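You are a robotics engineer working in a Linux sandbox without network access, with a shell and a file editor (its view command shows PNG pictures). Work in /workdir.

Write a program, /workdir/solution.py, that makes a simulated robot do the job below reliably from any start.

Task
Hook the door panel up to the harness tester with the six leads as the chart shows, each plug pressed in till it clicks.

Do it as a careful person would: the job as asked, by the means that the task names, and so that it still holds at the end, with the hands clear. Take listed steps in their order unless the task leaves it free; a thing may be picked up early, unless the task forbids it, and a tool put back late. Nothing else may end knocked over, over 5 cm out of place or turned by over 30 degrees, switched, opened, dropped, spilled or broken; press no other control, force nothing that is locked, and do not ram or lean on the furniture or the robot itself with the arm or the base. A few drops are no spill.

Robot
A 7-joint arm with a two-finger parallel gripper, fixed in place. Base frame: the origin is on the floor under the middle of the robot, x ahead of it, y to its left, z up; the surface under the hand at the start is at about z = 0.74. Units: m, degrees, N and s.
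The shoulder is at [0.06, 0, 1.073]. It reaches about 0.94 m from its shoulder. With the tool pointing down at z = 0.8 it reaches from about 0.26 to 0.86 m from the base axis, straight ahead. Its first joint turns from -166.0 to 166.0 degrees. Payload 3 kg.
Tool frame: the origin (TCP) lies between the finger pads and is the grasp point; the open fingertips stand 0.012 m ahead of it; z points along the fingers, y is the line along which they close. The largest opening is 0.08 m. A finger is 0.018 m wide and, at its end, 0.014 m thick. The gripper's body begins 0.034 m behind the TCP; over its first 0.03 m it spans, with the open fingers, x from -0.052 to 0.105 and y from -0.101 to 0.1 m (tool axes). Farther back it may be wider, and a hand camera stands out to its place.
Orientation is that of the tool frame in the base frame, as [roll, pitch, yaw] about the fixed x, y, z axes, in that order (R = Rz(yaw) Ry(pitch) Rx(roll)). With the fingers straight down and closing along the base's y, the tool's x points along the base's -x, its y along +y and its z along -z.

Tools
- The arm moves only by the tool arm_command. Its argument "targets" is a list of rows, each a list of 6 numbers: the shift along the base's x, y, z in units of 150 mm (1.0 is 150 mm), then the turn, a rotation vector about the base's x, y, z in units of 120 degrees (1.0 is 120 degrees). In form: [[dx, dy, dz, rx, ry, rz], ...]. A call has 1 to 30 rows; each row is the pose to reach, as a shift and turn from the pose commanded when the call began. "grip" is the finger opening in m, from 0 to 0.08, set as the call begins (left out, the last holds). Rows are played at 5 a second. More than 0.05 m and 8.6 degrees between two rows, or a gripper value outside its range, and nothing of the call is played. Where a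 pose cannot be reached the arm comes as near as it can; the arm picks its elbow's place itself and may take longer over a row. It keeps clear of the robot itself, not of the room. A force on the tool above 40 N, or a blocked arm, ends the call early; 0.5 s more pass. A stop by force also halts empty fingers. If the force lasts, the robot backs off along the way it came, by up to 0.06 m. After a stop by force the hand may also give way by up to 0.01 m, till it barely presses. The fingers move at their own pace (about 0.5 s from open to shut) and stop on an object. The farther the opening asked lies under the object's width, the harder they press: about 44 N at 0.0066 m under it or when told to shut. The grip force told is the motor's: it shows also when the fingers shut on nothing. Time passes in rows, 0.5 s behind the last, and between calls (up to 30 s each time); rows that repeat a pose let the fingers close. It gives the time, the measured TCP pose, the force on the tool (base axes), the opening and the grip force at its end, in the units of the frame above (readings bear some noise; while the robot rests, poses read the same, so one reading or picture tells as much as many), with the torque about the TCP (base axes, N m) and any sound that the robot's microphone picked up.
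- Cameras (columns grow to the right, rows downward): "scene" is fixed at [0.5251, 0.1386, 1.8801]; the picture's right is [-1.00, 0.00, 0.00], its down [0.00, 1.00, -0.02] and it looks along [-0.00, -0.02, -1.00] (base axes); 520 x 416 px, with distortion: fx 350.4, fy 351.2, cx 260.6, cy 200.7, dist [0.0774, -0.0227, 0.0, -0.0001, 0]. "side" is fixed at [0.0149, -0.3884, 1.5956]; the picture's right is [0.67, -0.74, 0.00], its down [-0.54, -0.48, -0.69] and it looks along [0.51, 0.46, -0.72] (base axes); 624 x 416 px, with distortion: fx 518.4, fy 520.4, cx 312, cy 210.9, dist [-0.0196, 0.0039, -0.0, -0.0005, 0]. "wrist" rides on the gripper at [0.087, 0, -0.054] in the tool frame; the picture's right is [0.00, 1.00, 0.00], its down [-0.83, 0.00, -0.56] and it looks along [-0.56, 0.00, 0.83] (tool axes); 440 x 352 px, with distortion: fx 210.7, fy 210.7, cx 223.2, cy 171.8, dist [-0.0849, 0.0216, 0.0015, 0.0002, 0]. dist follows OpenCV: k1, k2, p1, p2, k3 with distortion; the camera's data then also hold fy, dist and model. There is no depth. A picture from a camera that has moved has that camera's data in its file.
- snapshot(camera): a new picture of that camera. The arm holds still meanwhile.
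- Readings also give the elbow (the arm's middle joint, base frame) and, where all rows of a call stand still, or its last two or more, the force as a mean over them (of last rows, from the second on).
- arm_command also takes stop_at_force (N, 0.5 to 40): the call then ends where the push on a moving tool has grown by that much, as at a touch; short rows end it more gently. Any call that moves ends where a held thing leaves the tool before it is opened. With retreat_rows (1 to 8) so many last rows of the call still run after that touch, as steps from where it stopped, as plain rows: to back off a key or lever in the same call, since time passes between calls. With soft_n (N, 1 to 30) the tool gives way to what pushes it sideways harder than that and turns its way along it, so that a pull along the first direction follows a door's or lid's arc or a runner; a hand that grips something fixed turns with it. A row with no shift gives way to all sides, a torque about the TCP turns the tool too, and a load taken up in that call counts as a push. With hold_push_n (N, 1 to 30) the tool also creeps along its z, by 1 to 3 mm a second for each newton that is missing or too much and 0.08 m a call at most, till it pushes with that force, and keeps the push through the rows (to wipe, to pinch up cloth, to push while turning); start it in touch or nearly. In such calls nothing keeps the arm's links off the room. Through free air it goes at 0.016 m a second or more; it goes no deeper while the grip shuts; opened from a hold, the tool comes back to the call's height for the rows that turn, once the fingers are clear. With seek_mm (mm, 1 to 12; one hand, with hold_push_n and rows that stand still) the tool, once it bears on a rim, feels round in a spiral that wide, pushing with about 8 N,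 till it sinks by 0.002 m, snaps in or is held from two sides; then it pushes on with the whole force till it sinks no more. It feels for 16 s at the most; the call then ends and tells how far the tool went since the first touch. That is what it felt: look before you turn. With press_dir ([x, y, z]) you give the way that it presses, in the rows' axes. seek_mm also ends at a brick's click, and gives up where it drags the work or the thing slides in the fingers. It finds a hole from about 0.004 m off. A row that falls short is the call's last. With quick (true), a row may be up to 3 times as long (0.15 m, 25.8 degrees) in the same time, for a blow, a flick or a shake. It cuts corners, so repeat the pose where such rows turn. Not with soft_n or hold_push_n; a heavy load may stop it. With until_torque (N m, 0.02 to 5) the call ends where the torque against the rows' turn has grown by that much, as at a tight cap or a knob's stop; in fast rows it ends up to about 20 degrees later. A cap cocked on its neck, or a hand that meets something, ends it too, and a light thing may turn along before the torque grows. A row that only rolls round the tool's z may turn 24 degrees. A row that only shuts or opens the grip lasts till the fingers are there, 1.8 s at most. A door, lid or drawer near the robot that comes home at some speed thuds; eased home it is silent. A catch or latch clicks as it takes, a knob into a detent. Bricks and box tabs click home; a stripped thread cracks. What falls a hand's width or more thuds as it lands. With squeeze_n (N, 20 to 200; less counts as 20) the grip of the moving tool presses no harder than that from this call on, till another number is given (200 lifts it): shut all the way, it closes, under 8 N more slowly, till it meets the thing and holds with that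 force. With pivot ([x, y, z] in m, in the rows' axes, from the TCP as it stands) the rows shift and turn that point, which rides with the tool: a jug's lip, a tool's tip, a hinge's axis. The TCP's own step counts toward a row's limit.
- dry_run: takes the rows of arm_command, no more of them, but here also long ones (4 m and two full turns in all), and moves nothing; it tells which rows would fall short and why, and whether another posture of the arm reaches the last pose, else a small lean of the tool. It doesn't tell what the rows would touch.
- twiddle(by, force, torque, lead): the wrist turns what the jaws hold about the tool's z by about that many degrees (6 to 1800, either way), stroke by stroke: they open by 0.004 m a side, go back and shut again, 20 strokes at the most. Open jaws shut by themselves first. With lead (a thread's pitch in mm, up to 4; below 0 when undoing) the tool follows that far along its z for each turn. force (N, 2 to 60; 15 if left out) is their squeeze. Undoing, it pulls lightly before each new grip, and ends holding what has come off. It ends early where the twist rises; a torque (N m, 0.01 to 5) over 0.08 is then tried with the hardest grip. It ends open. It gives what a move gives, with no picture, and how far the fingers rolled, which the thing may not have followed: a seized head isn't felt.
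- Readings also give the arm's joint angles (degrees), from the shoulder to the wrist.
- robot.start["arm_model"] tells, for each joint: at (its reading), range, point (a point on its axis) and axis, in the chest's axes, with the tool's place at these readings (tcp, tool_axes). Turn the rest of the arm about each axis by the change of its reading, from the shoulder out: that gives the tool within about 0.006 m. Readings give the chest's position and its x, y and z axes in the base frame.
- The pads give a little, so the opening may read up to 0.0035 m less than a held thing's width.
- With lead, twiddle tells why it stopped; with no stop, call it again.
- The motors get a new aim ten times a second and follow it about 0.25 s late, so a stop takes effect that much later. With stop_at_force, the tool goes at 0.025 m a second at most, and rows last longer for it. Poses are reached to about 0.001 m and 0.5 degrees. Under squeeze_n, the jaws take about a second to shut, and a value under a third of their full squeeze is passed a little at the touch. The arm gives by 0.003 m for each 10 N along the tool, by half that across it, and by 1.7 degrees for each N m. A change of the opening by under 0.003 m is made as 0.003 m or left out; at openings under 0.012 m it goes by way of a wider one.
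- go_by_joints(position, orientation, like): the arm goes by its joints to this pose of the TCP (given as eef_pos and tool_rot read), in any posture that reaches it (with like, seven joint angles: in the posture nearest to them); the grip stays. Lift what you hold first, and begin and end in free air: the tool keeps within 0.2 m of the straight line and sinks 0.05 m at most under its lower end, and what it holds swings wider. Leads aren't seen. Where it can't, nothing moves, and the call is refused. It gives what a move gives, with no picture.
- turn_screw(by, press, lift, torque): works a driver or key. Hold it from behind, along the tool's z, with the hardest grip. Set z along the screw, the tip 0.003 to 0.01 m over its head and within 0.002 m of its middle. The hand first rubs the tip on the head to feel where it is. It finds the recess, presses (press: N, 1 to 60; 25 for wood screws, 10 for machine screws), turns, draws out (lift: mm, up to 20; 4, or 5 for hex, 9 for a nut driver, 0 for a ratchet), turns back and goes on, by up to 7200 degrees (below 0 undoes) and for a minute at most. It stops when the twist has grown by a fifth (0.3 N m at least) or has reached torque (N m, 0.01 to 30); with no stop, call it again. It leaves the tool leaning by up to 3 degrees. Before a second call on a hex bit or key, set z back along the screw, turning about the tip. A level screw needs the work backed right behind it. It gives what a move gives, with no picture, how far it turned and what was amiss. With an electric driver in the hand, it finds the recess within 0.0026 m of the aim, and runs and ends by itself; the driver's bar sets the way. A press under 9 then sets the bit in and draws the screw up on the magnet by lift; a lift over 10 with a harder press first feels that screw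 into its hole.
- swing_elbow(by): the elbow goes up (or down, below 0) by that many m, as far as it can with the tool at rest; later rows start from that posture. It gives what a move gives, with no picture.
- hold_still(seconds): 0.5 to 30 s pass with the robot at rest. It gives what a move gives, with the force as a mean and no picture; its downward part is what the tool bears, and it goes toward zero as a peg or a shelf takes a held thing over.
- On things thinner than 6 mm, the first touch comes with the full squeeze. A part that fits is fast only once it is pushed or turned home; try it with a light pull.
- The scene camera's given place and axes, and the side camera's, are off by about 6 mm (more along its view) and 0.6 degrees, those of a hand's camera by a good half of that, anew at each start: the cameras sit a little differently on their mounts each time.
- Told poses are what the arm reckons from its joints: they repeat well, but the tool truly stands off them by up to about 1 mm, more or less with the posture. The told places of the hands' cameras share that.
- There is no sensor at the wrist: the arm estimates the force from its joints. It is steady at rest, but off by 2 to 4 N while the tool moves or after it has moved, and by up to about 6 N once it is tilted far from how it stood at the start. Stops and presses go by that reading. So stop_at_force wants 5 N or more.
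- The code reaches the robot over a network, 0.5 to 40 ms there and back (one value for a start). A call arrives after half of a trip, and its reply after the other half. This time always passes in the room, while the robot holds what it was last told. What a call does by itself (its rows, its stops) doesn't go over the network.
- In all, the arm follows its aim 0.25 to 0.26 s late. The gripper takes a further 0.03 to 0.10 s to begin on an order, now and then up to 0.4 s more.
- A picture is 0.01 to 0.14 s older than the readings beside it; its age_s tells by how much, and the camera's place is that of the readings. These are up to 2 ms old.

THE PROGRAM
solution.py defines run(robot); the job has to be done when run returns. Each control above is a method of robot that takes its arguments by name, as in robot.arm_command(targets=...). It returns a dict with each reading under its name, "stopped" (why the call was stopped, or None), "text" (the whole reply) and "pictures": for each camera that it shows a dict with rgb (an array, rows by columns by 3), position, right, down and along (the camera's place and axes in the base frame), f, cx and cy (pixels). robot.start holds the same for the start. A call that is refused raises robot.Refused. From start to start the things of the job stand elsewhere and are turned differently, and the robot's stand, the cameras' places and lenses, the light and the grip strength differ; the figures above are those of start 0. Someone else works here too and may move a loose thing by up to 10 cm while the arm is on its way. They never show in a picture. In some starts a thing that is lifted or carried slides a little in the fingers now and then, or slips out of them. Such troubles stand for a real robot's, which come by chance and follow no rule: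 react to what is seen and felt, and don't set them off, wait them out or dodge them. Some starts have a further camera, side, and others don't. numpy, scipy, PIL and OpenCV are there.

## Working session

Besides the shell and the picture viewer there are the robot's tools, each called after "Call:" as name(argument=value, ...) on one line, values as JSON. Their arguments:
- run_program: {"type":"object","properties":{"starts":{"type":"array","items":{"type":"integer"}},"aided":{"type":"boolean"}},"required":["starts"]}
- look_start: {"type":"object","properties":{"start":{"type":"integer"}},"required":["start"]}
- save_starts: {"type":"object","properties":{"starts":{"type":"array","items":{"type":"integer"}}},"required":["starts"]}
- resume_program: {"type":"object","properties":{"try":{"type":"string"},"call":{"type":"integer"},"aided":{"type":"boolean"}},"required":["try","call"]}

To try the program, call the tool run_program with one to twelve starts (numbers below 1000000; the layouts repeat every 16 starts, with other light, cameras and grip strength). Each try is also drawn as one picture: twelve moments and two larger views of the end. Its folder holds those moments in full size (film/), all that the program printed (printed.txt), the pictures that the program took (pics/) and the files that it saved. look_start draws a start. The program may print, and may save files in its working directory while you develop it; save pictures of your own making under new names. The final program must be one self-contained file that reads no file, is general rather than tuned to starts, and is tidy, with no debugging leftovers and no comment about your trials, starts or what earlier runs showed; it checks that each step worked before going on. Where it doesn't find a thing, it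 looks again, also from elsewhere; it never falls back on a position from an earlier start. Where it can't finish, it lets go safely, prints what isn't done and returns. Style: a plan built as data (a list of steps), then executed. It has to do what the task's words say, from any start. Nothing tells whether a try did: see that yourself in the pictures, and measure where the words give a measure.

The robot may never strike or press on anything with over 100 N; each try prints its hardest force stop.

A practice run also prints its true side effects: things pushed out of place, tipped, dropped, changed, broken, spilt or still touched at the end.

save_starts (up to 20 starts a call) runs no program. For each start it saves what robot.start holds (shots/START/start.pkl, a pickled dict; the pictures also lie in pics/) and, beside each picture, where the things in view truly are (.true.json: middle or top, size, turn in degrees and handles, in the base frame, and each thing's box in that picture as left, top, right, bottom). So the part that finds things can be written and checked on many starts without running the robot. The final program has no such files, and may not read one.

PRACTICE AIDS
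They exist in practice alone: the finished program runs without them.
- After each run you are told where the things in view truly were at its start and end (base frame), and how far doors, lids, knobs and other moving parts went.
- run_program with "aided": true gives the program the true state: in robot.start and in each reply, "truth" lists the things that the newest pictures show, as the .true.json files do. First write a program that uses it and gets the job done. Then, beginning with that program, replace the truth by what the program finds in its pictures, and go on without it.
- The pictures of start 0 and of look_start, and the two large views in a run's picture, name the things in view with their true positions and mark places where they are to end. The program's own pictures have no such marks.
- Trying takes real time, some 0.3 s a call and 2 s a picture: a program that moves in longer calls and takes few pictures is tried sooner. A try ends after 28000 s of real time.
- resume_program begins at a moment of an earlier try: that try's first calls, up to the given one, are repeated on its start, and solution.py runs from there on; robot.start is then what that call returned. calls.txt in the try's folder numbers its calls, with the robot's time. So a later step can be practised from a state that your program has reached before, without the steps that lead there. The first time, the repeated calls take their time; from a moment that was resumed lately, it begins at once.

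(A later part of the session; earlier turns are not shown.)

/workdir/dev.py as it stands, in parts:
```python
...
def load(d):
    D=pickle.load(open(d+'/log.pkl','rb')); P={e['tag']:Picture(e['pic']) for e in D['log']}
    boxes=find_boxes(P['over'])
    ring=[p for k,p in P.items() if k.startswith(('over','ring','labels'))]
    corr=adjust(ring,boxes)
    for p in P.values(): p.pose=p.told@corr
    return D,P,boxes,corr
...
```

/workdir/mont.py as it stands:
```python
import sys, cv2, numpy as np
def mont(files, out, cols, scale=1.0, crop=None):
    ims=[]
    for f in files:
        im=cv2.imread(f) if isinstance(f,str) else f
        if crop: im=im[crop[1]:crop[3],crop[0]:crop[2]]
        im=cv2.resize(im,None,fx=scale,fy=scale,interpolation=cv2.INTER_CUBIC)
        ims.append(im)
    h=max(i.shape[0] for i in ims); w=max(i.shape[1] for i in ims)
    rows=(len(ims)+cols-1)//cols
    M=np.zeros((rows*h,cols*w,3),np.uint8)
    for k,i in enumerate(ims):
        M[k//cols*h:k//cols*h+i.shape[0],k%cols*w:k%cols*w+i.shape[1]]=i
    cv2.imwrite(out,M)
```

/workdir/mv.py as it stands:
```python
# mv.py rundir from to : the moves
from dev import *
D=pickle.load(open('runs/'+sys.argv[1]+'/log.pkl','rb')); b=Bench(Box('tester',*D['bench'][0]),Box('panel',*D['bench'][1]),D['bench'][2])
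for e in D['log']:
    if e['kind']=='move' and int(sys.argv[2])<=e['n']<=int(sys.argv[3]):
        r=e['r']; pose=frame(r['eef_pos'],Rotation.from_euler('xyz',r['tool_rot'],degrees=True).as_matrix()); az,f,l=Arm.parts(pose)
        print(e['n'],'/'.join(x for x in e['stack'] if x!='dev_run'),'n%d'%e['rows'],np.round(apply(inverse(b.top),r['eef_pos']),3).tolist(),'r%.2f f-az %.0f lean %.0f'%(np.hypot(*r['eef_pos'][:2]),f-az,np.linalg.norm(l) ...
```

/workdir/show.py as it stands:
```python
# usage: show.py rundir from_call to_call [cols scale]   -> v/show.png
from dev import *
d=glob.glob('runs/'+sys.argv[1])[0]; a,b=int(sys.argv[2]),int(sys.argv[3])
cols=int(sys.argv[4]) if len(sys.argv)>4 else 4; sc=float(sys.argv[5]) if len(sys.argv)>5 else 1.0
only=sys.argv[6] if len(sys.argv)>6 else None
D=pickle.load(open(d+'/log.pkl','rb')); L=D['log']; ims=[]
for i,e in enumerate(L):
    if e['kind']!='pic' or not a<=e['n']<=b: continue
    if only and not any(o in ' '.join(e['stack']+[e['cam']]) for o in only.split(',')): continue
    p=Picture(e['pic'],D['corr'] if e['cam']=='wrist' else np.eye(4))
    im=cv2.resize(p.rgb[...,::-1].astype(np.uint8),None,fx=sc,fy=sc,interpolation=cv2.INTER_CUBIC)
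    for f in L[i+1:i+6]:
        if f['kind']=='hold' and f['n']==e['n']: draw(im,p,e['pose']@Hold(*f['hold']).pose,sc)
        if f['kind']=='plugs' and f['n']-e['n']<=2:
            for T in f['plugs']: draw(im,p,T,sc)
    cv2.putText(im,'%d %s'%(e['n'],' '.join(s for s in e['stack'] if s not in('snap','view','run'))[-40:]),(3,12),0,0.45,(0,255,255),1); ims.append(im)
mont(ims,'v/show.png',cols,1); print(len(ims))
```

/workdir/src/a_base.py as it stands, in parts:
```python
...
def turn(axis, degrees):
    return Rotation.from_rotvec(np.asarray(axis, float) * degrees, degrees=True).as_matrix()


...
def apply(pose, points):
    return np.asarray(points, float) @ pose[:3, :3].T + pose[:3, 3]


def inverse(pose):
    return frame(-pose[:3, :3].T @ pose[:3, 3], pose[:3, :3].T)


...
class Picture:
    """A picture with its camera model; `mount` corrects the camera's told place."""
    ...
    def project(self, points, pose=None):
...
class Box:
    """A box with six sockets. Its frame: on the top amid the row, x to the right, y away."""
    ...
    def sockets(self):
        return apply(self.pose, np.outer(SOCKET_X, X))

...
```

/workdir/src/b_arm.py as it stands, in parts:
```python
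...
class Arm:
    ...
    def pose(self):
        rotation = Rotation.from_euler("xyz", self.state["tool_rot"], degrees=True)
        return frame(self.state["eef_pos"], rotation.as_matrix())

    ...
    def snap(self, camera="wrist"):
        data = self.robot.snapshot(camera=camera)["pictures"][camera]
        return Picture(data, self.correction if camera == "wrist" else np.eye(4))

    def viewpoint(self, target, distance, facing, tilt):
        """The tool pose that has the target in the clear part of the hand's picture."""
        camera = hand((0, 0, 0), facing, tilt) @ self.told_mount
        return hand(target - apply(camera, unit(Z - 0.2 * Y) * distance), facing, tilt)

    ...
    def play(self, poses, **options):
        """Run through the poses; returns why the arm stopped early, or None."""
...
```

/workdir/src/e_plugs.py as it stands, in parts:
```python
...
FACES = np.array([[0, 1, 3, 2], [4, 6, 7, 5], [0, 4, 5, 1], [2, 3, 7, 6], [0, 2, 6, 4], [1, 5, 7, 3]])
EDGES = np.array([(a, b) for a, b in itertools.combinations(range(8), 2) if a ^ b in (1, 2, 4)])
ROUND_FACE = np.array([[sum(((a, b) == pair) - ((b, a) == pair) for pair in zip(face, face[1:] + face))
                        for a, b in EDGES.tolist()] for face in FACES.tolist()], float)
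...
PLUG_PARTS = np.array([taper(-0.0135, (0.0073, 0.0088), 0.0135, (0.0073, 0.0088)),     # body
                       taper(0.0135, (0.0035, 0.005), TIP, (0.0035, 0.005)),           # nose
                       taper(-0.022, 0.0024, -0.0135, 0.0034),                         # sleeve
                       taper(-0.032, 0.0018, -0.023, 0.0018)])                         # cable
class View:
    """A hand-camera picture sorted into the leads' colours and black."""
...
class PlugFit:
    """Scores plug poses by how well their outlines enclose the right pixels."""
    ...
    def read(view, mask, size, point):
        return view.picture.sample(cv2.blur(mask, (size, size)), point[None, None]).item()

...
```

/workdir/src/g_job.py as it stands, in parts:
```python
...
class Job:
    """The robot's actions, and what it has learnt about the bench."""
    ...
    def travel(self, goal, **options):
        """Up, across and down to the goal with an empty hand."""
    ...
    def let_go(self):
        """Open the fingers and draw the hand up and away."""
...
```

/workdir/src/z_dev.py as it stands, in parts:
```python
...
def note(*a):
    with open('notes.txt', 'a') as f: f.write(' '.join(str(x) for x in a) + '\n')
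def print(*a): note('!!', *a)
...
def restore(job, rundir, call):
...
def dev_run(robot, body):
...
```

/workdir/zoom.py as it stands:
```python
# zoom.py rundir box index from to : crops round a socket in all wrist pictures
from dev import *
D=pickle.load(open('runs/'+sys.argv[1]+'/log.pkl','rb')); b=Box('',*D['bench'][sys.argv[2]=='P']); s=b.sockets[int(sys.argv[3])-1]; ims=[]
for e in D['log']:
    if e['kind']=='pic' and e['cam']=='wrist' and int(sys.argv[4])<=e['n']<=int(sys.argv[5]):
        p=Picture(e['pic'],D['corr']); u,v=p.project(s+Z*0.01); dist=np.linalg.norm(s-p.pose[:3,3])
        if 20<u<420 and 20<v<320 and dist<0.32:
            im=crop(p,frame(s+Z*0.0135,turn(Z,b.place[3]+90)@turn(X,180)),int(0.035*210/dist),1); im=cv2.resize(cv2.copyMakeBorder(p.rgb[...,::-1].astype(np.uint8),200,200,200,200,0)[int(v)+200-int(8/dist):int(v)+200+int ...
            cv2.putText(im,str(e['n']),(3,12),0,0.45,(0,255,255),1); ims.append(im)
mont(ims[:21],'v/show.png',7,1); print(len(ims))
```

```bash
cd /workdir && cat build.sh && cat > src/zz_run.py <<'EOF'
def body(robot):
    job = Job(robot); restore(job, '017_start16', 326); a = job.arm
    job.lead = 'green'; box, index = job.bench.tester, 4
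    def tr(tag):
        a.snap()
        note(tag, [(t['name'], np.round(t['centre'], 4).tolist(), t.get('tilt')) for t in robot.truth or [] if t['name'] == 'green plug'], np.round(a.position, 4), a.state['contact_force'], a.opening)
    tr('snapped')
    a.play([a.pose] * 3); tr('still')
    a.play([a.pose], grip=0.03); tr('opened')
    a.play([a.pose] * 3); tr('still')
    job.let_go(); tr('let go')
    s = box.sockets[index]
    for facing in (0, 60, -60, 180):
        try:
            job.travel(a.viewpoint(s + Z * 0.01, 0.17, box.away + facing, 35), grip=0.08); tr('look')
        except Trouble as t: note(t)
def run(robot): dev_run(robot, body)
EOF
./build.sh
```

```text
#!/bin/bash
cd /workdir; cat src/[a-y]_*.py src/z_dev.py src/zz_run.py > solution.py; python -c "import ast;ast.parse(open('solution.py').read())" && python -m pyflakes solution.py 2>/dev/null | head
```

Call:
resume_program(try="017_start16", call=326, aided=true)

```text
start 16: the program crashed; ended at 645 s after 0 calls; force stops 0; side effects: hk green lead b is still touched; hk blue lead is still touched; picture: runs/018_start16/film.png
truly, at the start (base frame, m): red lead middle [0.433, 0.527, 0.745]; red plug middle [0.411, 0.418, 0.747], turned 69.0 degrees; red plug middle [0.451, 0.417, 0.747], turned -1.0 degrees; green lead middle [0.494, 0.555, 0.744]; green plug middle [0.529, 0.455, 0.747], turned -42.0 degrees; green plug middle [0.565, 0.463, 0.747], turned 117.0 degrees; white lead middle [0.645, 0.487, 0.743]; white plug middle [0.603, 0.382, 0.747], turned -175.0 degrees; white plug middle [0.642, 0.374, 0.747], turned -60.0 degrees; yellow lead middle [0.483, -0.266, 0.743]; yellow plug middle [0.46, -0.156, 0.747], turned 95.0 degrees; yellow plug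 middle [0.5, -0.155, 0.747], turned -156.0 degrees; orange lead middle [0.439, -0.184, 0.744]; orange plug middle [0.439, -0.072, 0.747], turned 70.0 degrees; orange plug middle [0.478, -0.083, 0.747], turned 105.0 degrees; blue lead middle [0.723, -0.23, 0.743]
truly, at the end (base frame, m): red lead middle [0.505, 0.215, 0.853]; red plug middle [0.574, 0.225, 0.809], turned -180.0 degrees; red plug middle [0.497, 0.287, 0.783], turned -6.0 degrees; green lead middle [0.539, 0.012, 0.819]; green plug middle [0.465, 0.009, 0.783], turned 174.0 degrees; green plug middle [0.577, 0.056, 0.811], turned -179.0 degrees; white lead middle [0.544, 0.1, 0.815]; white plug middle [0.471, 0.065, 0.783], turned -5.0 degrees; white plug middle [0.575, 0.169, 0.809], turned 1.0 degrees; yellow lead middle [0.483, -0.268, 0.743]; yellow plug middle [0.46, -0.156, 0.747], turned 102.0 degrees; yellow plug middle [0.501, -0.159, 0.747], turned -102.0 degrees; orange lead middle [0.439, -0.184, 0.744]; orange plug middle [0.439, -0.072, 0.747], turned 70.0 degrees; orange plug middle [0.478, -0.083, 0.747], turned 136.0 degrees; blue lead middle [0.57, 0.188, 0.828]
Traceback (most recent call last):
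  File "solution.py", line 1694, in run
    def run(robot): dev_run(robot, body)
                    ~~~~~~~^^^^^^^^^^^^^
  File "solution.py", line 1676, in dev_run
    note('END seated', len(job.bench.seated) if job.bench else 0, 't %.0f' % spy.clock, 'cpu %.0f' % (time.process_time() - t0))
                                                ^^^^^^^^^
AttributeError: 'NoneType' object has no attribute 'bench'
```

```bash
cd /workdir && cat runs/018_start16/notes.txt
```

```text
!!!! Traceback (most recent call last):
  File "solution.py", line 1670, in dev_run
    try: body(spy)
         ~~~~^^^^^
  File "solution.py", line 1679, in body
    job = Job(robot); restore(job, '017_start16', 326); a = job.arm
  File "solution.py", line 1666, in init
    def init(self, robot): _init(self, robot); robot.job = self
                           ~~~~~^^^^^^^^^^^^^
  File "solution.py", line 1021, in __init__
    self.robot, self.arm = robot, Arm(robot)
                                  ~~~^^^^^^^
  File "solution.py", line 212, in __init__
    self.told_mount = inverse(self.pose) @ Picture(robot.start["pictures"]["wrist"]).told
                                                   ~~~~~~~~~~~~~~~~~~~~~~~^^^^^^^^^
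KeyError: 'wrist'
```

```bash
cd /workdir && ls shots | tr '\n' ' ' && python - <<'EOF'
import re
s=open('src/z_dev.py').read()
s+='''def resumed(robot, rundir, call):
    st = dict(robot.start); note('keys', list(st))
    if 'wrist' not in st.get('pictures', {}): st['pictures'] = robot._r.snapshot(camera='wrist')['pictures']
    if 'arm_model' not in st:
        import os
        n = int(rundir.split('start')[1]); n = n if os.path.exists('/workdir/shots/%d' % n) else n % 16
        st['arm_model'] = pickle.load(open('/workdir/shots/%d/start.pkl' % n, 'rb'))['arm_model']
    robot.start = st
    job = Job(robot); restore(job, rundir, call)
    return job
'''
open('src/z_dev.py','w').write(s)
s=open('src/zz_run.py').read()
s=s.replace("job = Job(robot); restore(job, '017_start16', 326)","job = resumed(robot, '017_start16', 326)")
open('src/zz_run.py','w').write(s)
EOF
./build.sh
```

```text
0 1 10 11 12 13 14 15 2 3 4 5 6 7 8 9 
```

Call:
resume_program(try="017_start16", call=326, aided=true)

```text
start 16: the program ran to its end; ended at 674 s after 20 calls; force stops 0; side effects: none; picture: runs/019_start16/film.png
truly, at the start (base frame, m): red lead middle [0.433, 0.527, 0.745]; red plug middle [0.411, 0.418, 0.747], turned 69.0 degrees; red plug middle [0.451, 0.417, 0.747], turned -1.0 degrees; green lead middle [0.494, 0.555, 0.744]; green plug middle [0.529, 0.455, 0.747], turned -42.0 degrees; green plug middle [0.565, 0.463, 0.747], turned 117.0 degrees; white lead middle [0.645, 0.487, 0.743]; white plug middle [0.603, 0.382, 0.747], turned -175.0 degrees; white plug middle [0.642, 0.374, 0.747], turned -60.0 degrees; yellow lead middle [0.483, -0.266, 0.743]; yellow plug middle [0.46, -0.156, 0.747], turned 95.0 degrees; yellow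 plug middle [0.5, -0.155, 0.747], turned -156.0 degrees; orange lead middle [0.439, -0.184, 0.744]; orange plug middle [0.439, -0.072, 0.747], turned 70.0 degrees; orange plug middle [0.478, -0.083, 0.747], turned 105.0 degrees; blue lead middle [0.723, -0.23, 0.743]
truly, at the end (base frame, m): red lead middle [0.505, 0.215, 0.853]; red plug middle [0.574, 0.225, 0.809], turned -180.0 degrees; red plug middle [0.497, 0.287, 0.783], turned -6.0 degrees; green lead middle [0.539, 0.012, 0.819]; green plug middle [0.465, 0.009, 0.783], turned 174.0 degrees; green plug middle [0.577, 0.056, 0.809], turned -179.0 degrees; white lead middle [0.543, 0.1, 0.815]; white plug middle [0.471, 0.065, 0.783], turned -5.0 degrees; white plug middle [0.575, 0.169, 0.809], turned 1.0 degrees; yellow lead middle [0.483, -0.268, 0.743]; yellow plug middle [0.46, -0.156, 0.747], turned 102.0 degrees; yellow plug middle [0.501, -0.159, 0.747], turned -102.0 degrees; orange lead middle [0.439, -0.184, 0.744]; orange plug middle [0.439, -0.072, 0.747], turned 70.0 degrees; orange plug middle [0.478, -0.083, 0.747], turned 136.0 degrees; blue lead middle [0.57, 0.189, 0.828]
```

```bash
cd /workdir && cat runs/019_start16/notes.txt | cut -c1-330; python show.py 019_start16 326 400 4 1; python mv.py 017_start16 321 328; python mv.py 019_start16 321 334
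```

```text
keys ['stopped', 'text', 'clock', 'eef_pos', 'tool_rot', 'contact_force', 'mean force', 'torque', 'opening', 'finger_force', 'joint angles', 'elbow', "joints allow a turn about the tool's z of", 'the tool went since the first touch', 'chest position', 'chest axes', 'heard', 'stopped in row 5', 'truth', 'pictures', 'arm_model']
snapped [('green plug', [0.465, 0.009, 0.783], 1), ('green plug', [0.577, 0.056, 0.809], 1)] [0.5707 0.056  0.8243] [0.5, -1.3, 2.4] 0.0172
still [('green plug', [0.465, 0.009, 0.783], 1), ('green plug', [0.577, 0.056, 0.809], 1)] [0.5707 0.056  0.8243] [2.7, -2.0, -0.6] 0.0172
opened [('green plug', [0.465, 0.009, 0.783], 1), ('green plug', [0.577, 0.056, 0.809], 1)] [0.5705 0.0561 0.8246] [2.0, -1.0, -0.6] 0.0302
still [('green plug', [0.465, 0.009, 0.783], 1), ('green plug', [0.577, 0.056, 0.809], 1)] [0.5705 0.0561 0.8246] [1.9, -1.0, -0.6] 0.0302
let go [('green plug', [0.465, 0.009, 0.783], 1), ('green plug', [0.577, 0.056, 0.809], 1)] [0.5595 0.0554 0.9994] [1.9, -1.8, -1.0] 0.0421
look [('green plug', [0.465, 0.009, 0.783], 1), ('green plug', [0.577, 0.056, 0.809], 1)] [0.6546 0.058  0.886 ] [1.5, -0.8, 0.3] 0.0799
look [('green plug', [0.465, 0.009, 0.783], 1), ('green plug', [0.577, 0.056, 0.809], 1)] [0.6143 0.123  0.8857] [0.2, 0.2, 0.0] 0.0799
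look [('green plug', [0.465, 0.009, 0.783], 1), ('green plug', [0.577, 0.056, 0.809], 1)] [ 0.618  -0.0094  0.8861] [2.3, -1.6, -0.7] 0.0799
look [('green plug', [0.465, 0.009, 0.783], 1), ('green plug', [0.577, 0.056, 0.809], 1)] [0.5011 0.0543 0.886 ] [1.3, -1.3, 0.6] 0.0799
END seated 7 t 674 cpu 0
9
321 carry n21 [0.086, 0.094, 0.141] r0.57 f-az -5 lean 16 o17.6 F [2, 0, 0] q [-3, 10, 7, 145, -14, 9, 17]  
322 press_home n2 [0.087, 0.093, 0.14] r0.57 f-az -5 lean 16 o17.2 F [2, 0, 0] q [-3, 10, 7, 145, -14, 9, 17]  
324 press_home n3 [0.087, 0.093, 0.116] r0.57 f-az -4 lean 15 o17.2 F [1, -2, 0] q [-1, 14, 5, 144, -17, 7, 18]  
325 press_home/touch n1 [0.087, 0.093, 0.097] r0.57 f-az -5 lean 15 o17.2 F [1, -2, 0] q [0, 17, 3, 144, -18, 4, 20]  
326 press_home n5 [0.087, 0.093, 0.086] r0.57 f-az -5 lean 16 o17.2 F [-1, -1, 6] q [1, 19, 2, 144, -18, 1, 20] stopped in row 5: it sank and bears again, or is held from two sides; the c snap
327 let_go n1 [0.087, 0.093, 0.086] r0.57 f-az -5 lean 16 o29.3 F [2, -1, 0] q [0, 19, 3, 144, -18, 1, 20]  
328 let_go n9 [0.088, 0.082, 0.258] r0.56 f-az -5 lean 16 o29.3 F [2, 0, -1] q [-9, -8, 15, 145, 4, 27, 3]  
328 body n3 [0.087, 0.094, 0.084] r0.57 f-az -5 lean 17 o17.2 F [3, -2, -1] q [3, 20, 0, 144, -19, 0, 21]  
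330 body n1 [0.087, 0.093, 0.085] r0.57 f-az -5 lean 17 o30.2 F [2, -1, -1] q [3, 20, 0, 144, -19, 0, 21]  
332 body n3 [0.087, 0.093, 0.085] r0.57 f-az -5 lean 17 o30.2 F [2, -1, -1] q [3, 20, 0, 144, -19, 0, 21]  
334 body/let_go n1 [0.087, 0.094, 0.084] r0.57 f-az -5 lean 17 o42.1 F [1, 0, 0] q [3, 20, 0, 144, -19, 0, 21]  
```

View /workdir/v/show.png

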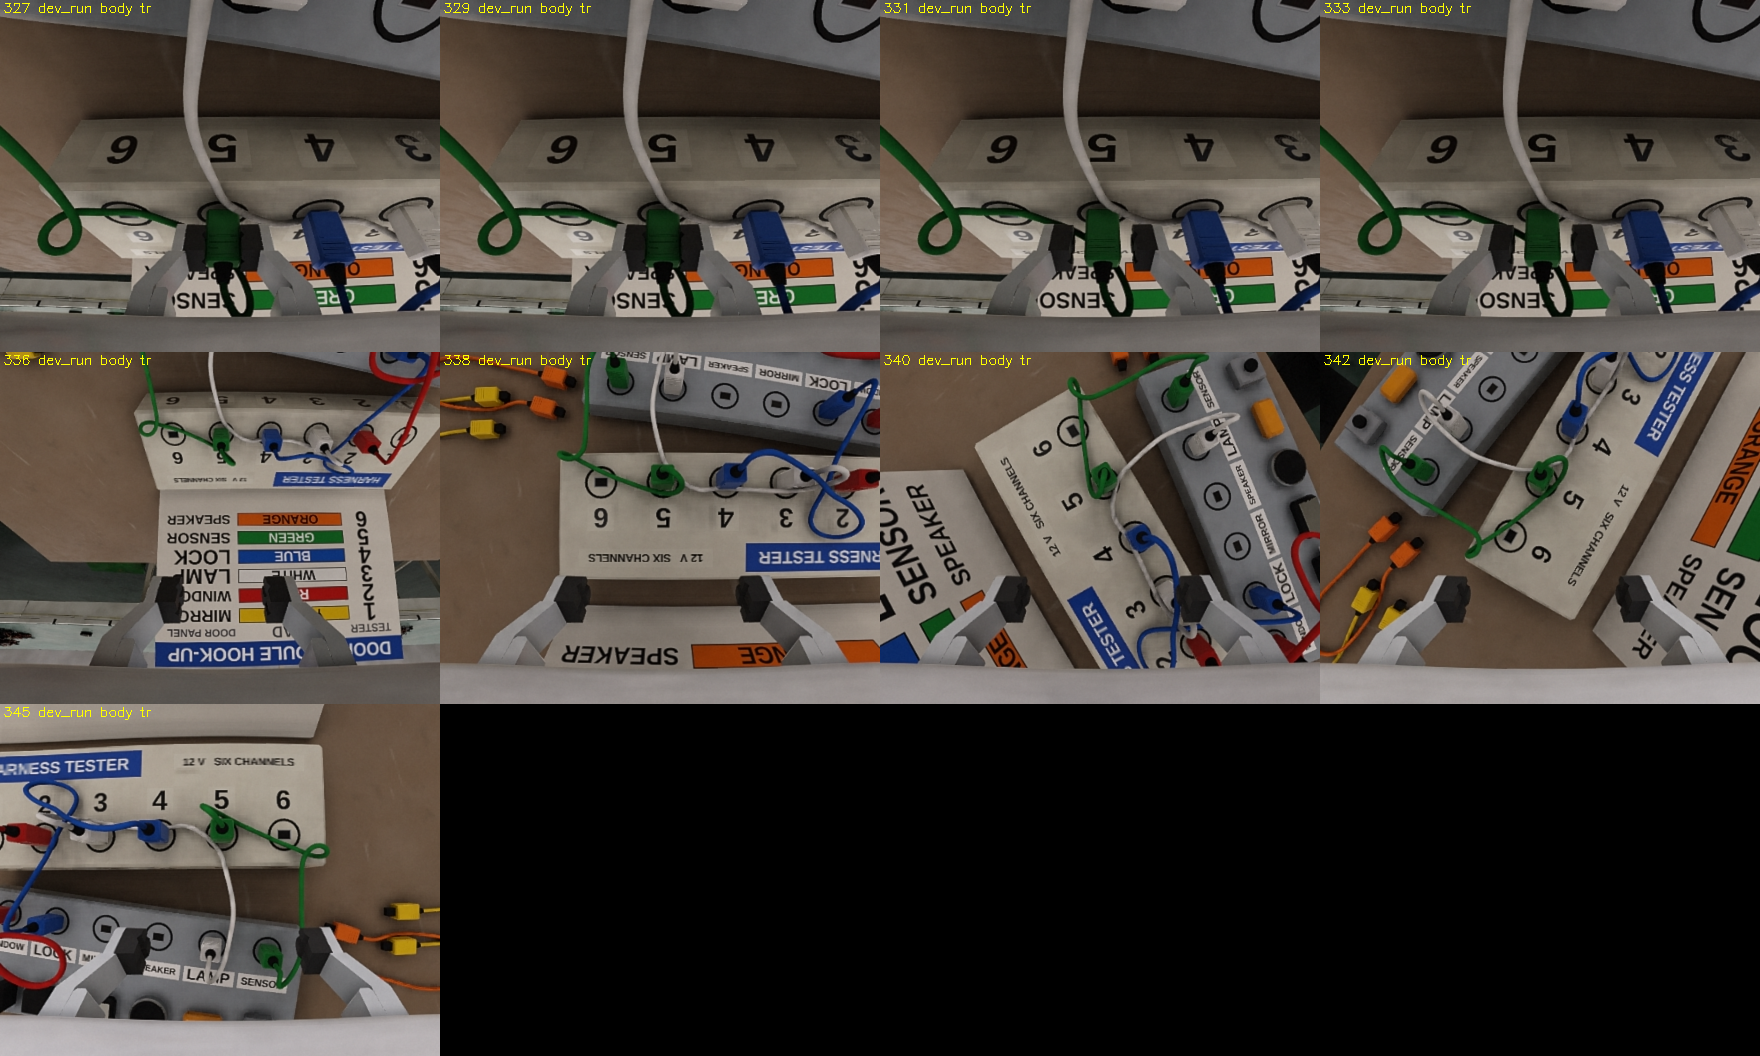

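```bash
cd /workdir && cat t_depth.py; for r in 16 17 20; do python t_depth.py 017_start$r; done; python - <<'EOF'
import pickle
D=pickle.load(open('runs/017_start16/log.pkl','rb'))
for e in D['log']:
    if e['kind']=='move' and e['n'] in (326,353): print(e['r'])
EOF
```

```text
from dev import *
for d in sorted(glob.glob('runs/%s*'%sys.argv[1])):
    if d.endswith('27'): continue
    D=pickle.load(open(d+'/log.pkl','rb')); out=[]
    for e in D['log']:
        if e['kind']=='state': tag=e['tag']; places=e['places']
        if e['kind']=='hold': h=Hold(*e['hold'])
        if e['kind']=='move' and 'snap' in str(e['r'].get('heard')):
            r=e['r']; pose=frame(r['eef_pos'],Rotation.from_euler('xyz',r['tool_rot'],degrees=True).as_matrix())
            z=places[tag[1]=='panel'][2]
            out.append('%s%s%d %.1f/%.0f%s'%(tag[0][0],tag[1][0].upper(),tag[2]+1,(z-apply(pose,h.tip)[2])*1000,r['contact_force'][2],'' if e['stack'][-1]=='press_home' else e['stack'][-1][0]))
    print(d[-2:],' '.join(out))
16 wP5 10.5/3 wT3 10.2/2 bP2 10.8/22r bT4 10.3/26r rP1 10.4/-0 rT2 12.4/1 gP6 10.5/23r gT5 9.8/6 yT1 10.4/0 yP3 10.2/0 oT6 11.5/28r oP4 8.5/2
17 wP5 10.3/2 wT3 8.6/3 bP2 12.4/26r bT4 10.8/1 rP1 12.0/27r rT2 11.1/26r gP6 10.3/1 gT5 11.2/6 yT1 10.8/2 yP3 10.4/26r oT6 10.6/3 oP4 10.3/3
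20 wP5 10.5/0 wT3 10.5/0 bP2 11.1/2 bT4 10.7/-2 rP1 9.7/2 rT2 11.4/27r gP6 10.9/0 gT5 9.5/5 yT1 11.1/4 yP3 11.0/24r oT6 10.9/1 oP4 10.3/-1
{'stopped': 'stopped in row 5: it sank and bears again, or is held from two sides; the commanded pose is now the measured one', 'clock': 644.8, 'eef_pos': [0.5701, 0.0556, 0.8255], 'tool_rot': [178.8, 16.3, -179.3], 'contact_force': [-0.9, -1.4, 6.1], 'mean force': [0.37, -1.55, 8.9], 'torque': [0.21, 0.37, 0.13], 'opening': 0.0172, 'finger_force': 42.8, 'joint angles': [0.6, 19.4, 2.4, 143.6, -18.2, 0.6, 20.1], 'elbow': [0.243, 0.0048, 1.3439], "joints allow a turn about the tool's z of": [170.0, -270.0], 'the tool went since the first touch': [-0.0007, -0.0003, -0.0056], 'chest position': [-0.0001, -0.0001, 1.0729], 'chest axes': [[1.0, 0.0, 0.0002], [0.0, 1.0, 0.0001], [-0.0002, -0.0001, 1.0]], 'heard': 'snap', 'stopped in row 5': 'it sank and bears again, or is held from two sides; the commanded pose is now the measured one'}
{'stopped': 'stopped in row 5: it sank and bears again, or is held from two sides; the commanded pose is now the measured one', 'clock': 698.4, 'eef_pos': [0.5592, 0.2796, 0.8244], 'tool_rot': [179.1, 28.1, -179.3], 'contact_force': [3.1, -1.5, 0.5], 'mean force': [1.03, -1.9, 9.01], 'torque': [0.07, 0.37, 0.17], 'opening': 0.0172, 'finger_force': 43.0, 'joint angles': [20.2, 26.4, 4.2, 126.1, -85.8, 11.6, 105.5], 'elbow': [0.259, 0.08, 1.319], "joints allow a turn about the tool's z of": [10.0, -310.0], 'the tool went since the first touch': [0.0, -0.0001, -0.0058], 'chest position': [0.0, -0.0, 1.0729], 'chest axes': [[1.0, 0.0, 0.0], [0.0, 1.0, 0.0], [0.0, 0.0, 1.0]], 'heard': 'snap', 'stopped in row 5': 'it sank and bears again, or is held from two sides; the commanded pose is now the measured one'}
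```

```bash
cd /workdir && cat > src/zz_run.py <<'EOF'
def body(robot):
    job = resumed(robot, '017_start16', 328); a = job.arm
    job.lead = 'green'; box, index = job.bench.tester, 4
    def tr(tag):
        a.snap()
        note(tag, [(t['name'], np.round(t['centre'], 4).tolist(), t.get('tilt')) for t in robot.truth or [] if t['name'] == 'green plug'], np.round(a.position, 4), a.state['contact_force'], a.opening)
    tr('let go')
    s = box.sockets[index]
    for facing in (0, 60, -60, 180):
        try:
            job.travel(a.viewpoint(s + Z * 0.01, 0.17, box.away + facing, 35), grip=0.08); tr('look')
        except Trouble as t: note(t)
def run(robot): dev_run(robot, body)
EOF
./build.sh
```

```text
(no output)
```

Call:
resume_program(try="017_start16", call=328, aided=true)

```text
start 16: the program ran to its end; ended at 671 s after 11 calls; force stops 0; side effects: none; picture: runs/020_start16/film.png
truly, at the start (base frame, m): red lead middle [0.433, 0.527, 0.745]; red plug middle [0.411, 0.418, 0.747], turned 69.0 degrees; red plug middle [0.451, 0.417, 0.747], turned -1.0 degrees; green lead middle [0.494, 0.555, 0.744]; green plug middle [0.529, 0.455, 0.747], turned -42.0 degrees; green plug middle [0.565, 0.463, 0.747], turned 117.0 degrees; white lead middle [0.645, 0.487, 0.743]; white plug middle [0.603, 0.382, 0.747], turned -175.0 degrees; white plug middle [0.642, 0.374, 0.747], turned -60.0 degrees; yellow lead middle [0.483, -0.266, 0.743]; yellow plug middle [0.46, -0.156, 0.747], turned 95.0 degrees; yellow plug middle [0.5, -0.155, 0.747], turned -156.0 degrees; orange lead middle [0.439, -0.184, 0.744]; orange plug middle [0.439, -0.072, 0.747], turned 70.0 degrees; orange plug middle [0.478, -0.083, 0.747], turned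 105.0 degrees; blue lead middle [0.723, -0.23, 0.743]
truly, at the end (base frame, m): red lead middle [0.505, 0.215, 0.853]; red plug middle [0.574, 0.225, 0.809], turned -180.0 degrees; red plug middle [0.497, 0.287, 0.783], turned -6.0 degrees; green lead middle [0.539, 0.012, 0.819]; green plug middle [0.465, 0.009, 0.783], turned 174.0 degrees; green plug middle [0.577, 0.056, 0.809], turned -179.0 degrees; white lead middle [0.543, 0.1, 0.815]; white plug middle [0.471, 0.065, 0.783], turned -5.0 degrees; white plug middle [0.575, 0.169, 0.809], turned 1.0 degrees; yellow lead middle [0.483, -0.268, 0.743]; yellow plug middle [0.46, -0.156, 0.747], turned 102.0 degrees; yellow plug middle [0.501, -0.159, 0.747], turned -102.0 degrees; orange lead middle [0.439, -0.184, 0.744]; orange plug middle [0.439, -0.072, 0.747], turned 70.0 degrees; orange plug middle [0.478, -0.083, 0.747], turned 136.0 degrees; blue lead middle [0.57, 0.189, 0.828]
```

```bash
cd /workdir; cat runs/020_start16/notes.txt | cut -c1-230 | tail -n +2
```

```text
let go [('green plug', [0.465, 0.009, 0.783], 1), ('green plug', [0.577, 0.056, 0.809], 1)] [0.5598 0.0551 0.9983] [2.1, 0.3, -0.6] 0.0293
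look [('green plug', [0.465, 0.009, 0.783], 1), ('green plug', [0.577, 0.056, 0.809], 1)] [0.6541 0.0579 0.8852] [1.4, -1.0, -1.0] 0.0799
look [('green plug', [0.465, 0.009, 0.783], 1), ('green plug', [0.577, 0.056, 0.809], 1)] [0.6149 0.1225 0.8858] [0.7, 0.1, -0.9] 0.0799
look [('green plug', [0.465, 0.009, 0.783], 1), ('green plug', [0.577, 0.056, 0.809], 1)] [ 0.6169 -0.0089  0.8862] [1.8, -2.6, -0.9] 0.0799
look [('green plug', [0.465, 0.009, 0.783], 1), ('green plug', [0.577, 0.056, 0.809], 1)] [0.5021 0.0536 0.886 ] [1.5, -1.2, 0.1] 0.0799
END seated 8 t 671 cpu 0
```

```bash
cd /workdir && cat > src/zz_run.py <<'EOF'
def run(robot):
    r = robot.hold_still(seconds=1.0)
EOF
./build.sh; python mv.py 017_start16 398 450 | cut -c1-150
```

```text
398 stand_up/carry n6 [0.188, 0.143, 0.124] r0.62 f-az -60 lean 16 o17.2 F [0, -1, 0] q [24, 21, -27, 131, -13, 24, 75]  
399 stand_up/touch n1 [0.181, 0.138, 0.094] r0.61 f-az -60 lean 16 o17.2 F [0, -2, 0] q [24, 24, -26, 132, -12, 19, 76]  
400 stand_up n8 [0.176, 0.135, 0.098] r0.61 f-az -60 lean 0 o17.4 F [1, -2, 0] q [7, 23, -11, 127, 8, 31, 54]  
401 stand_up n4 [0.189, 0.143, 0.139] r0.62 f-az -59 lean 0 o17.2 F [1, -1, 0] q [7, 19, -12, 126, 7, 37, 54]  
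403 lay_tail n25 [0.408, 0.018, 0.566] r0.55 f-az 29 lean 10 o17.2 F [2, 0, -1] q [5, -19, -32, 103, -5, 84, -26]  
404 lay_tail n30 [0.18, 0.077, 0.195] r0.55 f-az 5 lean 10 o17.2 F [1, -1, 0] q [15, 0, -19, 145, 2, 25, -8]  
405 lay_tail n5 [0.145, 0.087, 0.147] r0.56 f-az 1 lean 10 o17.2 F [0, -2, 0] q [16, 8, -16, 144, 7, 18, -6]  
406 press_home n2 [0.145, 0.087, 0.147] r0.56 f-az 1 lean 10 o16.9 F [1, -2, 0] q [16, 8, -16, 144, 7, 18, -6]  
408 press_home n3 [0.143, 0.086, 0.124] r0.56 f-az 1 lean 10 o16.9 F [2, -1, 0] q [15, 12, -14, 144, 10, 15, -8]  
409 press_home/touch n1 [0.142, 0.086, 0.106] r0.56 f-az 1 lean 9 o16.9 F [2, -1, 0] q [17, 15, -14, 143, 14, 14, -12]  
410 press_home n5 [0.143, 0.084, 0.094] r0.56 f-az 4 lean 15 o16.7 F [2, 0, 2] q [8, 16, -4, 146, 23, 2, -22] stopped in row 5: it sank and bears agai
411 press_home/rock n5 [0.144, 0.085, 0.09] r0.56 f-az 4 lean 17 o16.7 F [-4, 0, 28] q [4, 18, 0, 146, 24, 0, -24]  snap
412 let_go n1 [0.144, 0.085, 0.09] r0.56 f-az 4 lean 17 o28.7 F [2, 0, 0] q [4, 17, 0, 146, 24, 0, -24]  
413 let_go n9 [0.145, 0.073, 0.248] r0.55 f-az 4 lean 16 o28.7 F [1, -1, 0] q [16, -9, -17, 148, -4, 26, -1]  
414 locate/look_at/travel n15 [0.348, 0.13, 0.161] r0.63 f-az -45 lean 0 o79.8 F [1, 0, 0] q [0, 19, -22, 122, 11, 41, 35]  
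416 locate/look_at/travel n7 [0.414, 0.007, 0.162] r0.54 f-az -35 lean 0 o79.8 F [0, -1, -1] q [-4, 7, -28, 140, 6, 34, 27]  
418 pick/travel n22 [0.332, 0.071, 0.061] r0.57 f-az 78 lean 30 o23.7 F [1, 0, 0] q [0, 28, -15, 126, -34, 41, -44]  
420 pick/come_round n1 [0.344, 0.064, 0.04] r0.57 f-az 79 lean 30 o23.7 F [0, -2, -1] q [-1, 31, -16, 126, -35, 38, -43]  
421 pick/come_round/touch n1 [0.354, 0.059, 0.018] r0.56 f-az 81 lean 30 o23.7 F [0, 0, 0] q [-1, 34, -17, 126, -36, 35, -43]  
422 pick n1 [0.354, 0.059, 0.018] r0.56 f-az 81 lean 30 o14.6 F [0, 0, 0] q [-1, 34, -17, 126, -36, 35, -43]  
423 pick n4 [0.354, 0.059, 0.077] r0.56 f-az 81 lean 30 o14.6 F [0, -2, -2] q [-1, 25, -16, 128, -35, 41, -46]  
425 stand_up/carry n26 [0.22, 0.11, 0.099] r0.59 f-az -81 lean 0 o14.6 F [0, -1, -1] q [14, 21, -21, 132, 15, 29, 69]  
426 stand_up/touch n1 [0.211, 0.109, 0.068] r0.58 f-az -82 lean 0 o14.6 F [1, -2, 0] q [13, 25, -19, 131, 18, 26, 69]  
427 stand_up n16 [0.188, 0.107, 0.091] r0.58 f-az -85 lean 0 o14.6 F [0, -8, -2] q [17, 21, -21, 133, 15, 28, 74]  
428 stand_up n4 [0.2, 0.108, 0.131] r0.58 f-az -83 lean 0 o14.6 F [1, -1, 0] q [18, 16, -23, 133, 11, 33, 75]  
430 carry n26 [0.052, 0.007, 0.241] r0.50 f-az 58 lean 17 o14.6 F [3, -3, 0] q [48, -19, -40, 153, 5, 33, -64]  
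431 carry n7 [0.038, -0.002, 0.113] r0.49 f-az 71 lean 18 o14.6 F [3, -1, 0] q [69, 11, -54, 149, 58, 30, -120]  
432 press_home n2 [0.038, -0.002, 0.113] r0.49 f-az 71 lean 18 o14.1 F [2, -1, 0] q [69, 11, -54, 149, 58, 30, -120]  
434 press_home n3 [0.034, -0.003, 0.089] r0.49 f-az 70 lean 21 o14.1 F [2, -2, 0] q [65, 16, -48, 147, 70, 33, -130]  
435 press_home/touch n1 [0.034, -0.002, 0.071] r0.49 f-az 70 lean 20 o14.1 F [1, -3, 2] q [62, 20, -46, 146, 75, 34, -133]  
436 press_home n5 [0.036, -0.002, 0.06] r0.49 f-az 70 lean 21 o14.1 F [2, -2, 2] q [60, 23, -44, 145, 78, 36, -136] stopped in row 5: it sank and bear
437 let_go n1 [0.036, -0.002, 0.06] r0.49 f-az 70 lean 21 o27.2 F [2, -2, 2] q [60, 23, -44, 145, 77, 36, -136]  
438 let_go n10 [0.051, -0.003, 0.26] r0.49 f-az 72 lean 21 o27.2 F [3, -2, -1] q [49, -22, -43, 151, 9, 42, -81]  
439 inspect/look_at/travel n13 [-0.02, 0.111, 0.243] r0.61 f-az 8 lean 15 o79.5 F [2, -2, -1] q [42, 17, -27, 110, 6, 70, -10]  
441 inspect/look_at/travel n8 [-0.166, 0.042, 0.243] r0.62 f-az -8 lean 15 o79.5 F [2, 0, -1] q [53, 18, -22, 108, 9, 71, 4]  
443 inspect/look_at/travel n8 [-0.003, 0.065, 0.243] r0.57 f-az -8 lean 15 o79.5 F [1, -1, 0] q [44, 8, -29, 120, 7, 67, 5]  
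445 inspect/look_at/travel n8 [0.156, 0.093, 0.244] r0.57 f-az 8 lean 15 o79.5 F [0, -1, -1] q [38, 9, -40, 121, 4, 67, -11]  
447 park/travel n13 [-0.02, 0.053, 0.41] r0.56 f-az 0 lean 0 o79.5 F [2, -1, 0] q [48, -12, -27, 118, -5, 72, 6]  
448 park/untwist n0 [-0.019, 0.053, 0.41] r0.56 f-az 0 lean 0 o79.5 F [1, -1, -1] q [18, -10, 0, 119, 0, 72, 2]  
```

Call:
resume_program(try="017_start16", call=413, aided=true)

```text
start 16: the program ran to its end; ended at 833 s after 1 calls; force stops 2, the hardest at 40 N; side effects: none; picture: runs/021_start16/film.png
truly, at the start (base frame, m): red lead middle [0.433, 0.527, 0.745]; red plug middle [0.411, 0.418, 0.747], turned 69.0 degrees; red plug middle [0.451, 0.417, 0.747], turned -1.0 degrees; green lead middle [0.494, 0.555, 0.744]; green plug middle [0.529, 0.455, 0.747], turned -42.0 degrees; green plug middle [0.565, 0.463, 0.747], turned 117.0 degrees; white lead middle [0.645, 0.487, 0.743]; white plug middle [0.603, 0.382, 0.747], turned -175.0 degrees; white plug middle [0.642, 0.374, 0.747], turned -60.0 degrees; yellow lead middle [0.483, -0.266, 0.743]; yellow plug middle [0.46, -0.156, 0.747], turned 95.0 degrees; yellow plug middle [0.5, -0.155, 0.747], turned -156.0 degrees; orange lead middle [0.439, -0.184, 0.744]; orange plug middle [0.439, -0.072, 0.747], turned 70.0 degrees; orange plug middle [0.478, -0.083, 0.747], turned 105.0 degrees; blue lead middle [0.723, -0.23, 0.743]
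truly, at the end (base frame, m): red lead middle [0.504, 0.213, 0.833]; red plug middle [0.574, 0.225, 0.809], turned 180.0 degrees; red plug middle [0.497, 0.286, 0.783], turned -6.0 degrees; green lead middle [0.537, 0.008, 0.816]; green plug middle [0.464, 0.009, 0.783], turned 174.0 degrees; green plug middle [0.577, 0.056, 0.809], turned -178.0 degrees; white lead middle [0.543, 0.1, 0.815]; white plug middle [0.471, 0.065, 0.783], turned -5.0 degrees; white plug middle [0.575, 0.169, 0.809], turned 1.0 degrees; yellow lead middle [0.529, 0.312, 0.797]; yellow plug middle [0.573, 0.282, 0.815], turned 2.0 degrees; yellow plug middle [0.481, 0.193, 0.784], turned 41.0 degrees; orange lead middle [0.576, -0.162, 0.743]; orange plug middle [0.483, -0.09, 0.747], turned 155.0 degrees; orange plug middle [0.515, -0.081, 0.747], turned -163.0 degrees; blue lead middle [0.571, 0.189, 0.828]
```

```bash
cd /workdir && cat dev.py | head -60; cat t_insp.py; python zoom.py 017_start16 T 5 320 450
```

```text
import pickle,sys,time,glob,json
for f in sorted(glob.glob('/workdir/src/[a-y]_*.py')): exec(open(f).read(),globals())
from mont import mont
np.set_printoptions(precision=4,suppress=True,linewidth=160)
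def load(d):
    D=pickle.load(open(d+'/log.pkl','rb')); P={e['tag']:Picture(e['pic']) for e in D['log']}
    boxes=find_boxes(P['over'])
    ring=[p for k,p in P.items() if k.startswith(('over','ring','labels'))]
    corr=adjust(ring,boxes)
    for p in P.values(): p.pose=p.told@corr
    return D,P,boxes,corr
def balance_of(p,panel):
    lab=p.sample(p.rgb,plane_points(panel.pose,np.arange(-0.16,0.16,0.001),np.arange(-0.04,-0.027,0.001))).reshape(-1,3)
    g=lab.sum(1); w=lab[g>np.percentile(g,70)].mean(0); return w.mean()/w
def draw(im,p,T,sc=1,col=(255,255,0),off=(0,0)):
    for part in PLUG_PARTS[:3]:
        uv=(p.project(apply(T,part))-off+0.5)*sc-0.5
        for a,b in EDGES: cv2.line(im,tuple(np.rint(uv[a]*16).astype(int)),tuple(np.rint(uv[b]*16).astype(int)),col,1,cv2.LINE_AA,4)
def crop(p,T,r=32,sc=4):
    u,v=np.rint(p.project(T[:3,3])).astype(int)
    big=cv2.copyMakeBorder(p.rgb[...,::-1].astype(np.uint8),400,400,400,400,0)
    u=np.clip(u,-300,700);v=np.clip(v,-300,600)
    im=cv2.resize(big[v-r+400:v+r+400,u-r+400:u+r+400],None,fx=sc,fy=sc,interpolation=cv2.INTER_CUBIC); draw(im,p,T,sc,off=(u-r,v-r)); return im
class Fake:
    def __init__(s): s.start=pickle.load(open(sorted(glob.glob('/workdir/shots/*/start.pkl'))[0],'rb'))
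def offline(rundir,call,start=None):
    """A Job as it stood at a logged call (views = the two newest look pictures)."""
    D=pickle.load(open('/workdir/runs/%s/log.pkl'%rundir,'rb')); f=Fake()
    k=int(rundir.split('start')[1])
    for cand in (k,k%16):
        if glob.glob('/workdir/shots/%d/start.pkl'%cand): f.start=pickle.load(open('/workdir/shots/%d/start.pkl'%cand,'rb')); break
    job=Job(f); job.arm.correction,job.balance,job.wiring=D['corr'],D['balance'],D['wiring']
    b=job.bench=Bench(Box('tester',*D['bench'][0]),Box('panel',*D['bench'][1]),D['bench'][2])
    e=[e for e in D['log'] if e['kind']=='state' and e['n']<=call][-1]
    for box,face,place in zip(b.boxes,D['faces'],e['places']): box.face,box.place=face,place
    b.seated={(getattr(b,k[0]),k[1]):v for k,v in e['seated'].items()}
    job.last_seen=dict(e['last_seen']); b.litter={k:np.float32(v) for k,v in e['litter'].items()}; job.lead=e['tag'][0]
    job.views=[]
    for e in [e for e in D['log'] if e['kind']=='pic' and e['n']<=call and 'look_at' in e['stack']][-2:]:
        job.arm.state=dict([m for m in D['log'] if m['kind']=='move' and m['n']<e['n']][-1]['r'])
        job.snap=lambda: Picture(e['pic'],D['corr']); job.views.append(job.view())
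    job.arm.state=dict([m for m in D['log'] if m['kind']=='move' and m['n']<=call][-1]['r'])
    return job,D
from dev import *
for d in sorted(glob.glob('runs/%s*'%sys.argv[1])):
    D=pickle.load(open(d+'/log.pkl','rb')); L=D['log']
    boxes=Box('tester',*D['bench'][0]),Box('panel',*D['bench'][1]); P=[(e,Picture(e['pic'],D['corr'])) for e in L if e['kind']=='pic' and e['cam']=='wrist']
    for b in boxes:
        b.face=np.float32(np.ma.median(np.ma.masked_invalid([top_print(p,b) for e,p in P[:6]]),0).filled(0))
    t=time.time()
    for e,p in (P[7:] if d.endswith('t0') else []):
        for b in boxes:
            old=b.place.copy(); follow(p,b)
            if np.any(old!=b.place): print('   ',e['n'],b.name,b.place-old)
    print(d,len(P),'follow time %.1f'%(time.time()-t))
    views=[View(p,D['balance']) for e,p in P[-5:-1]]
    for b,k in zip(boxes,(1,2)):
        out=[]
        for i in range(6):
            col=[w[0] for w in D['wiring'] if w[k]==i][0]
            vs=views[:2] if i<3 else views[2:]
            ring=''.join('R' if i in ring_sightings(v.picture,b) else '-' for v in vs)
            pts=(b.sockets[i]+Z*0.014)[None,None]
            fill=[float(v.picture.sample(cv2.blur(v.colour[col],(7,7)),pts)[0,0]) for v in vs]
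            dk=[float(v.picture.sample(cv2.blur(v.dark,(3,3)),b.sockets[i][None,None])[0,0]) for v in vs]
            out.append('%s %s f%.1f d%.1f,%.1f'%(col[:3],ring,max(fill),*dk))
        print('  ',b.name[:3],' | '.join(out))
6
```

View /workdir/v/show.png

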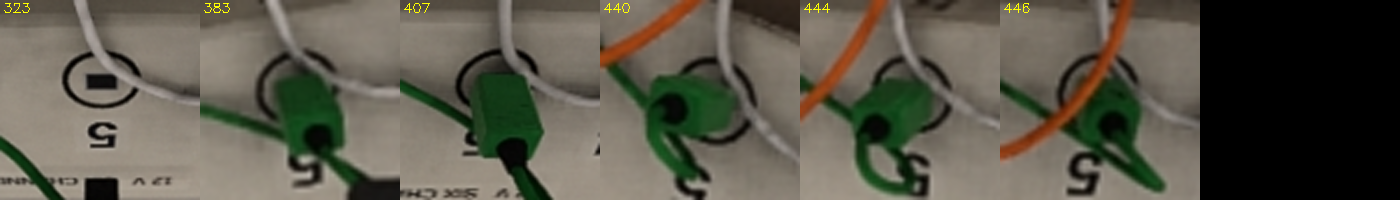

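```bash
cd /workdir && cat > t_high.py <<'EOF'
from dev import *
def part_scores(fit, positions, rotations):
    corners = np.einsum("nij,pcj->npci", rotations, PLUG_PARTS) + positions[:, None, None]
    share = ((np.arange(9) + 0.5) / 9)[:, None].astype(np.float32)
    out=[]
    for picture, sums in fit.views:
        pixels = picture.project(corners).astype(np.float32)
        a = pixels[:, :, FACES[:, 2]] - pixels[:, :, FACES[:, 0]]
        b = pixels[:, :, FACES[:, 3]] - pixels[:, :, FACES[:, 1]]
        outline = (a[..., 0] * b[..., 1] > a[..., 1] * b[..., 0]) @ ROUND_FACE
        first, span = pixels[:, :, EDGES[:, 0]], pixels[:, :, EDGES[:, 1]] - pixels[:, :, EDGES[:, 0]]
        spots = (first[..., None, :] + span[..., None, :] * share).reshape(len(pixels), 4, -1, 2)
        read = np.stack([cv2.remap(sums[part], spots[:, part, :, 0] + 0.5, spots[:, part, :, 1] + 1, cv2.INTER_LINEAR, borderMode=cv2.BORDER_REPLICATE) for part in range(4)], 1).reshape(len(pixels), 4, 12, -1).mean(-1)
        depth = apply(inverse(picture.pose), positions.mean(0))[2]
        out.append((read * outline * span[..., 1]).sum(2) / (0.027 * picture.focal[0] / depth) ** 2)
    return np.array(out)
for d in sorted(glob.glob('runs/%s'%sys.argv[1])):
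    D=pickle.load(open(d+'/log.pkl','rb')); L=D['log']
    places=[e for e in L if e['kind']=='state'][-1]['places']
    boxes=[Box(n,*p) for n,p in zip(('tester','panel'),places)]
    P=[Picture(e['pic'],D['corr']) for e in L if e['kind']=='pic' and e['cam']=='wrist' and 'inspect' in e['stack']][-4:]
    if not P: continue
    views=[View(p,D['balance']) for p in P]
    res=[]
    for b,k in zip(boxes,(1,2)):
        for i in range(6):
            col=[w[0] for w in D['wiring'] if w[k]==i][0]
            fit=PlugFit(views,col); zs=np.arange(-0.004,0.008,0.00025)
            R=b.pose[:3,:3]@turn(Z,90)@turn(X,180)
            S=part_scores(fit,b.sockets[i]+np.outer(zs+0.0141,Z),np.tile(R,(len(zs),1,1)))
            s=(S[...,0]+S[...,2]).sum(0)
            res.append('%s%s%d %4.1f'%(col[0],b.name[0].upper(),i+1,zs[s.argmax()]*1000))
    print(d[-2:],' '.join(res))
EOF
python t_high.py '017_start[12][0-6]'; python t_high.py '017_start1[7-9]'
```

```text
16 yT1  1.8 rT2  0.8 wT3 -1.0 bT4  4.0 gT5  6.0 oT6  0.5 rP1  0.0 bP2 -0.7 yP3  1.5 oP4  0.0 wP5  0.3 gP6  6.3
20 yT1  0.3 rT2  0.5 wT3 -0.2 bT4 -1.2 gT5 -1.0 oT6  0.0 rP1  2.0 bP2 -0.7 yP3  1.3 oP4 -0.5 wP5  1.0 gP6  1.3
21 yT1 -0.2 rT2  1.5 wT3  1.8 bT4  2.0 gT5  0.3 oT6 -0.5 rP1  0.0 bP2  1.3 yP3  1.3 oP4  0.8 wP5  0.3 gP6  1.3
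23 yT1 -1.2 rT2  0.5 wT3  3.3 bT4 -1.2 gT5 -3.0 oT6  0.3 rP1 -1.0 bP2  0.3 yP3  1.3 oP4  1.3 wP5  1.0 gP6  1.5
26 yT1 -2.5 rT2 -0.5 wT3  7.8 bT4  1.0 gT5 -1.5 oT6  0.0 rP1  2.8 bP2  0.3 yP3  2.3 oP4  1.3 wP5  3.0 gP6  0.3
17 yT1 -1.7 rT2 -2.5 wT3  7.8 bT4 -4.0 gT5 -3.5 oT6 -0.7 rP1 -1.2 bP2 -0.5 yP3  2.8 oP4  0.5 wP5  1.0 gP6  3.5
18 yT1 -1.7 rT2  2.3 wT3  0.3 bT4 -3.8 gT5  0.0 oT6  0.3 rP1  2.8 bP2 -0.7 yP3  2.0 oP4  1.3 wP5 -0.7 gP6  1.3
19 yT1 -1.2 rT2  4.8 wT3  7.8 bT4 -0.2 gT5 -1.7 oT6  3.8 rP1 -2.2 bP2  1.0 yP3 -0.5 oP4  1.5 wP5  2.0 gP6 -1.0
```

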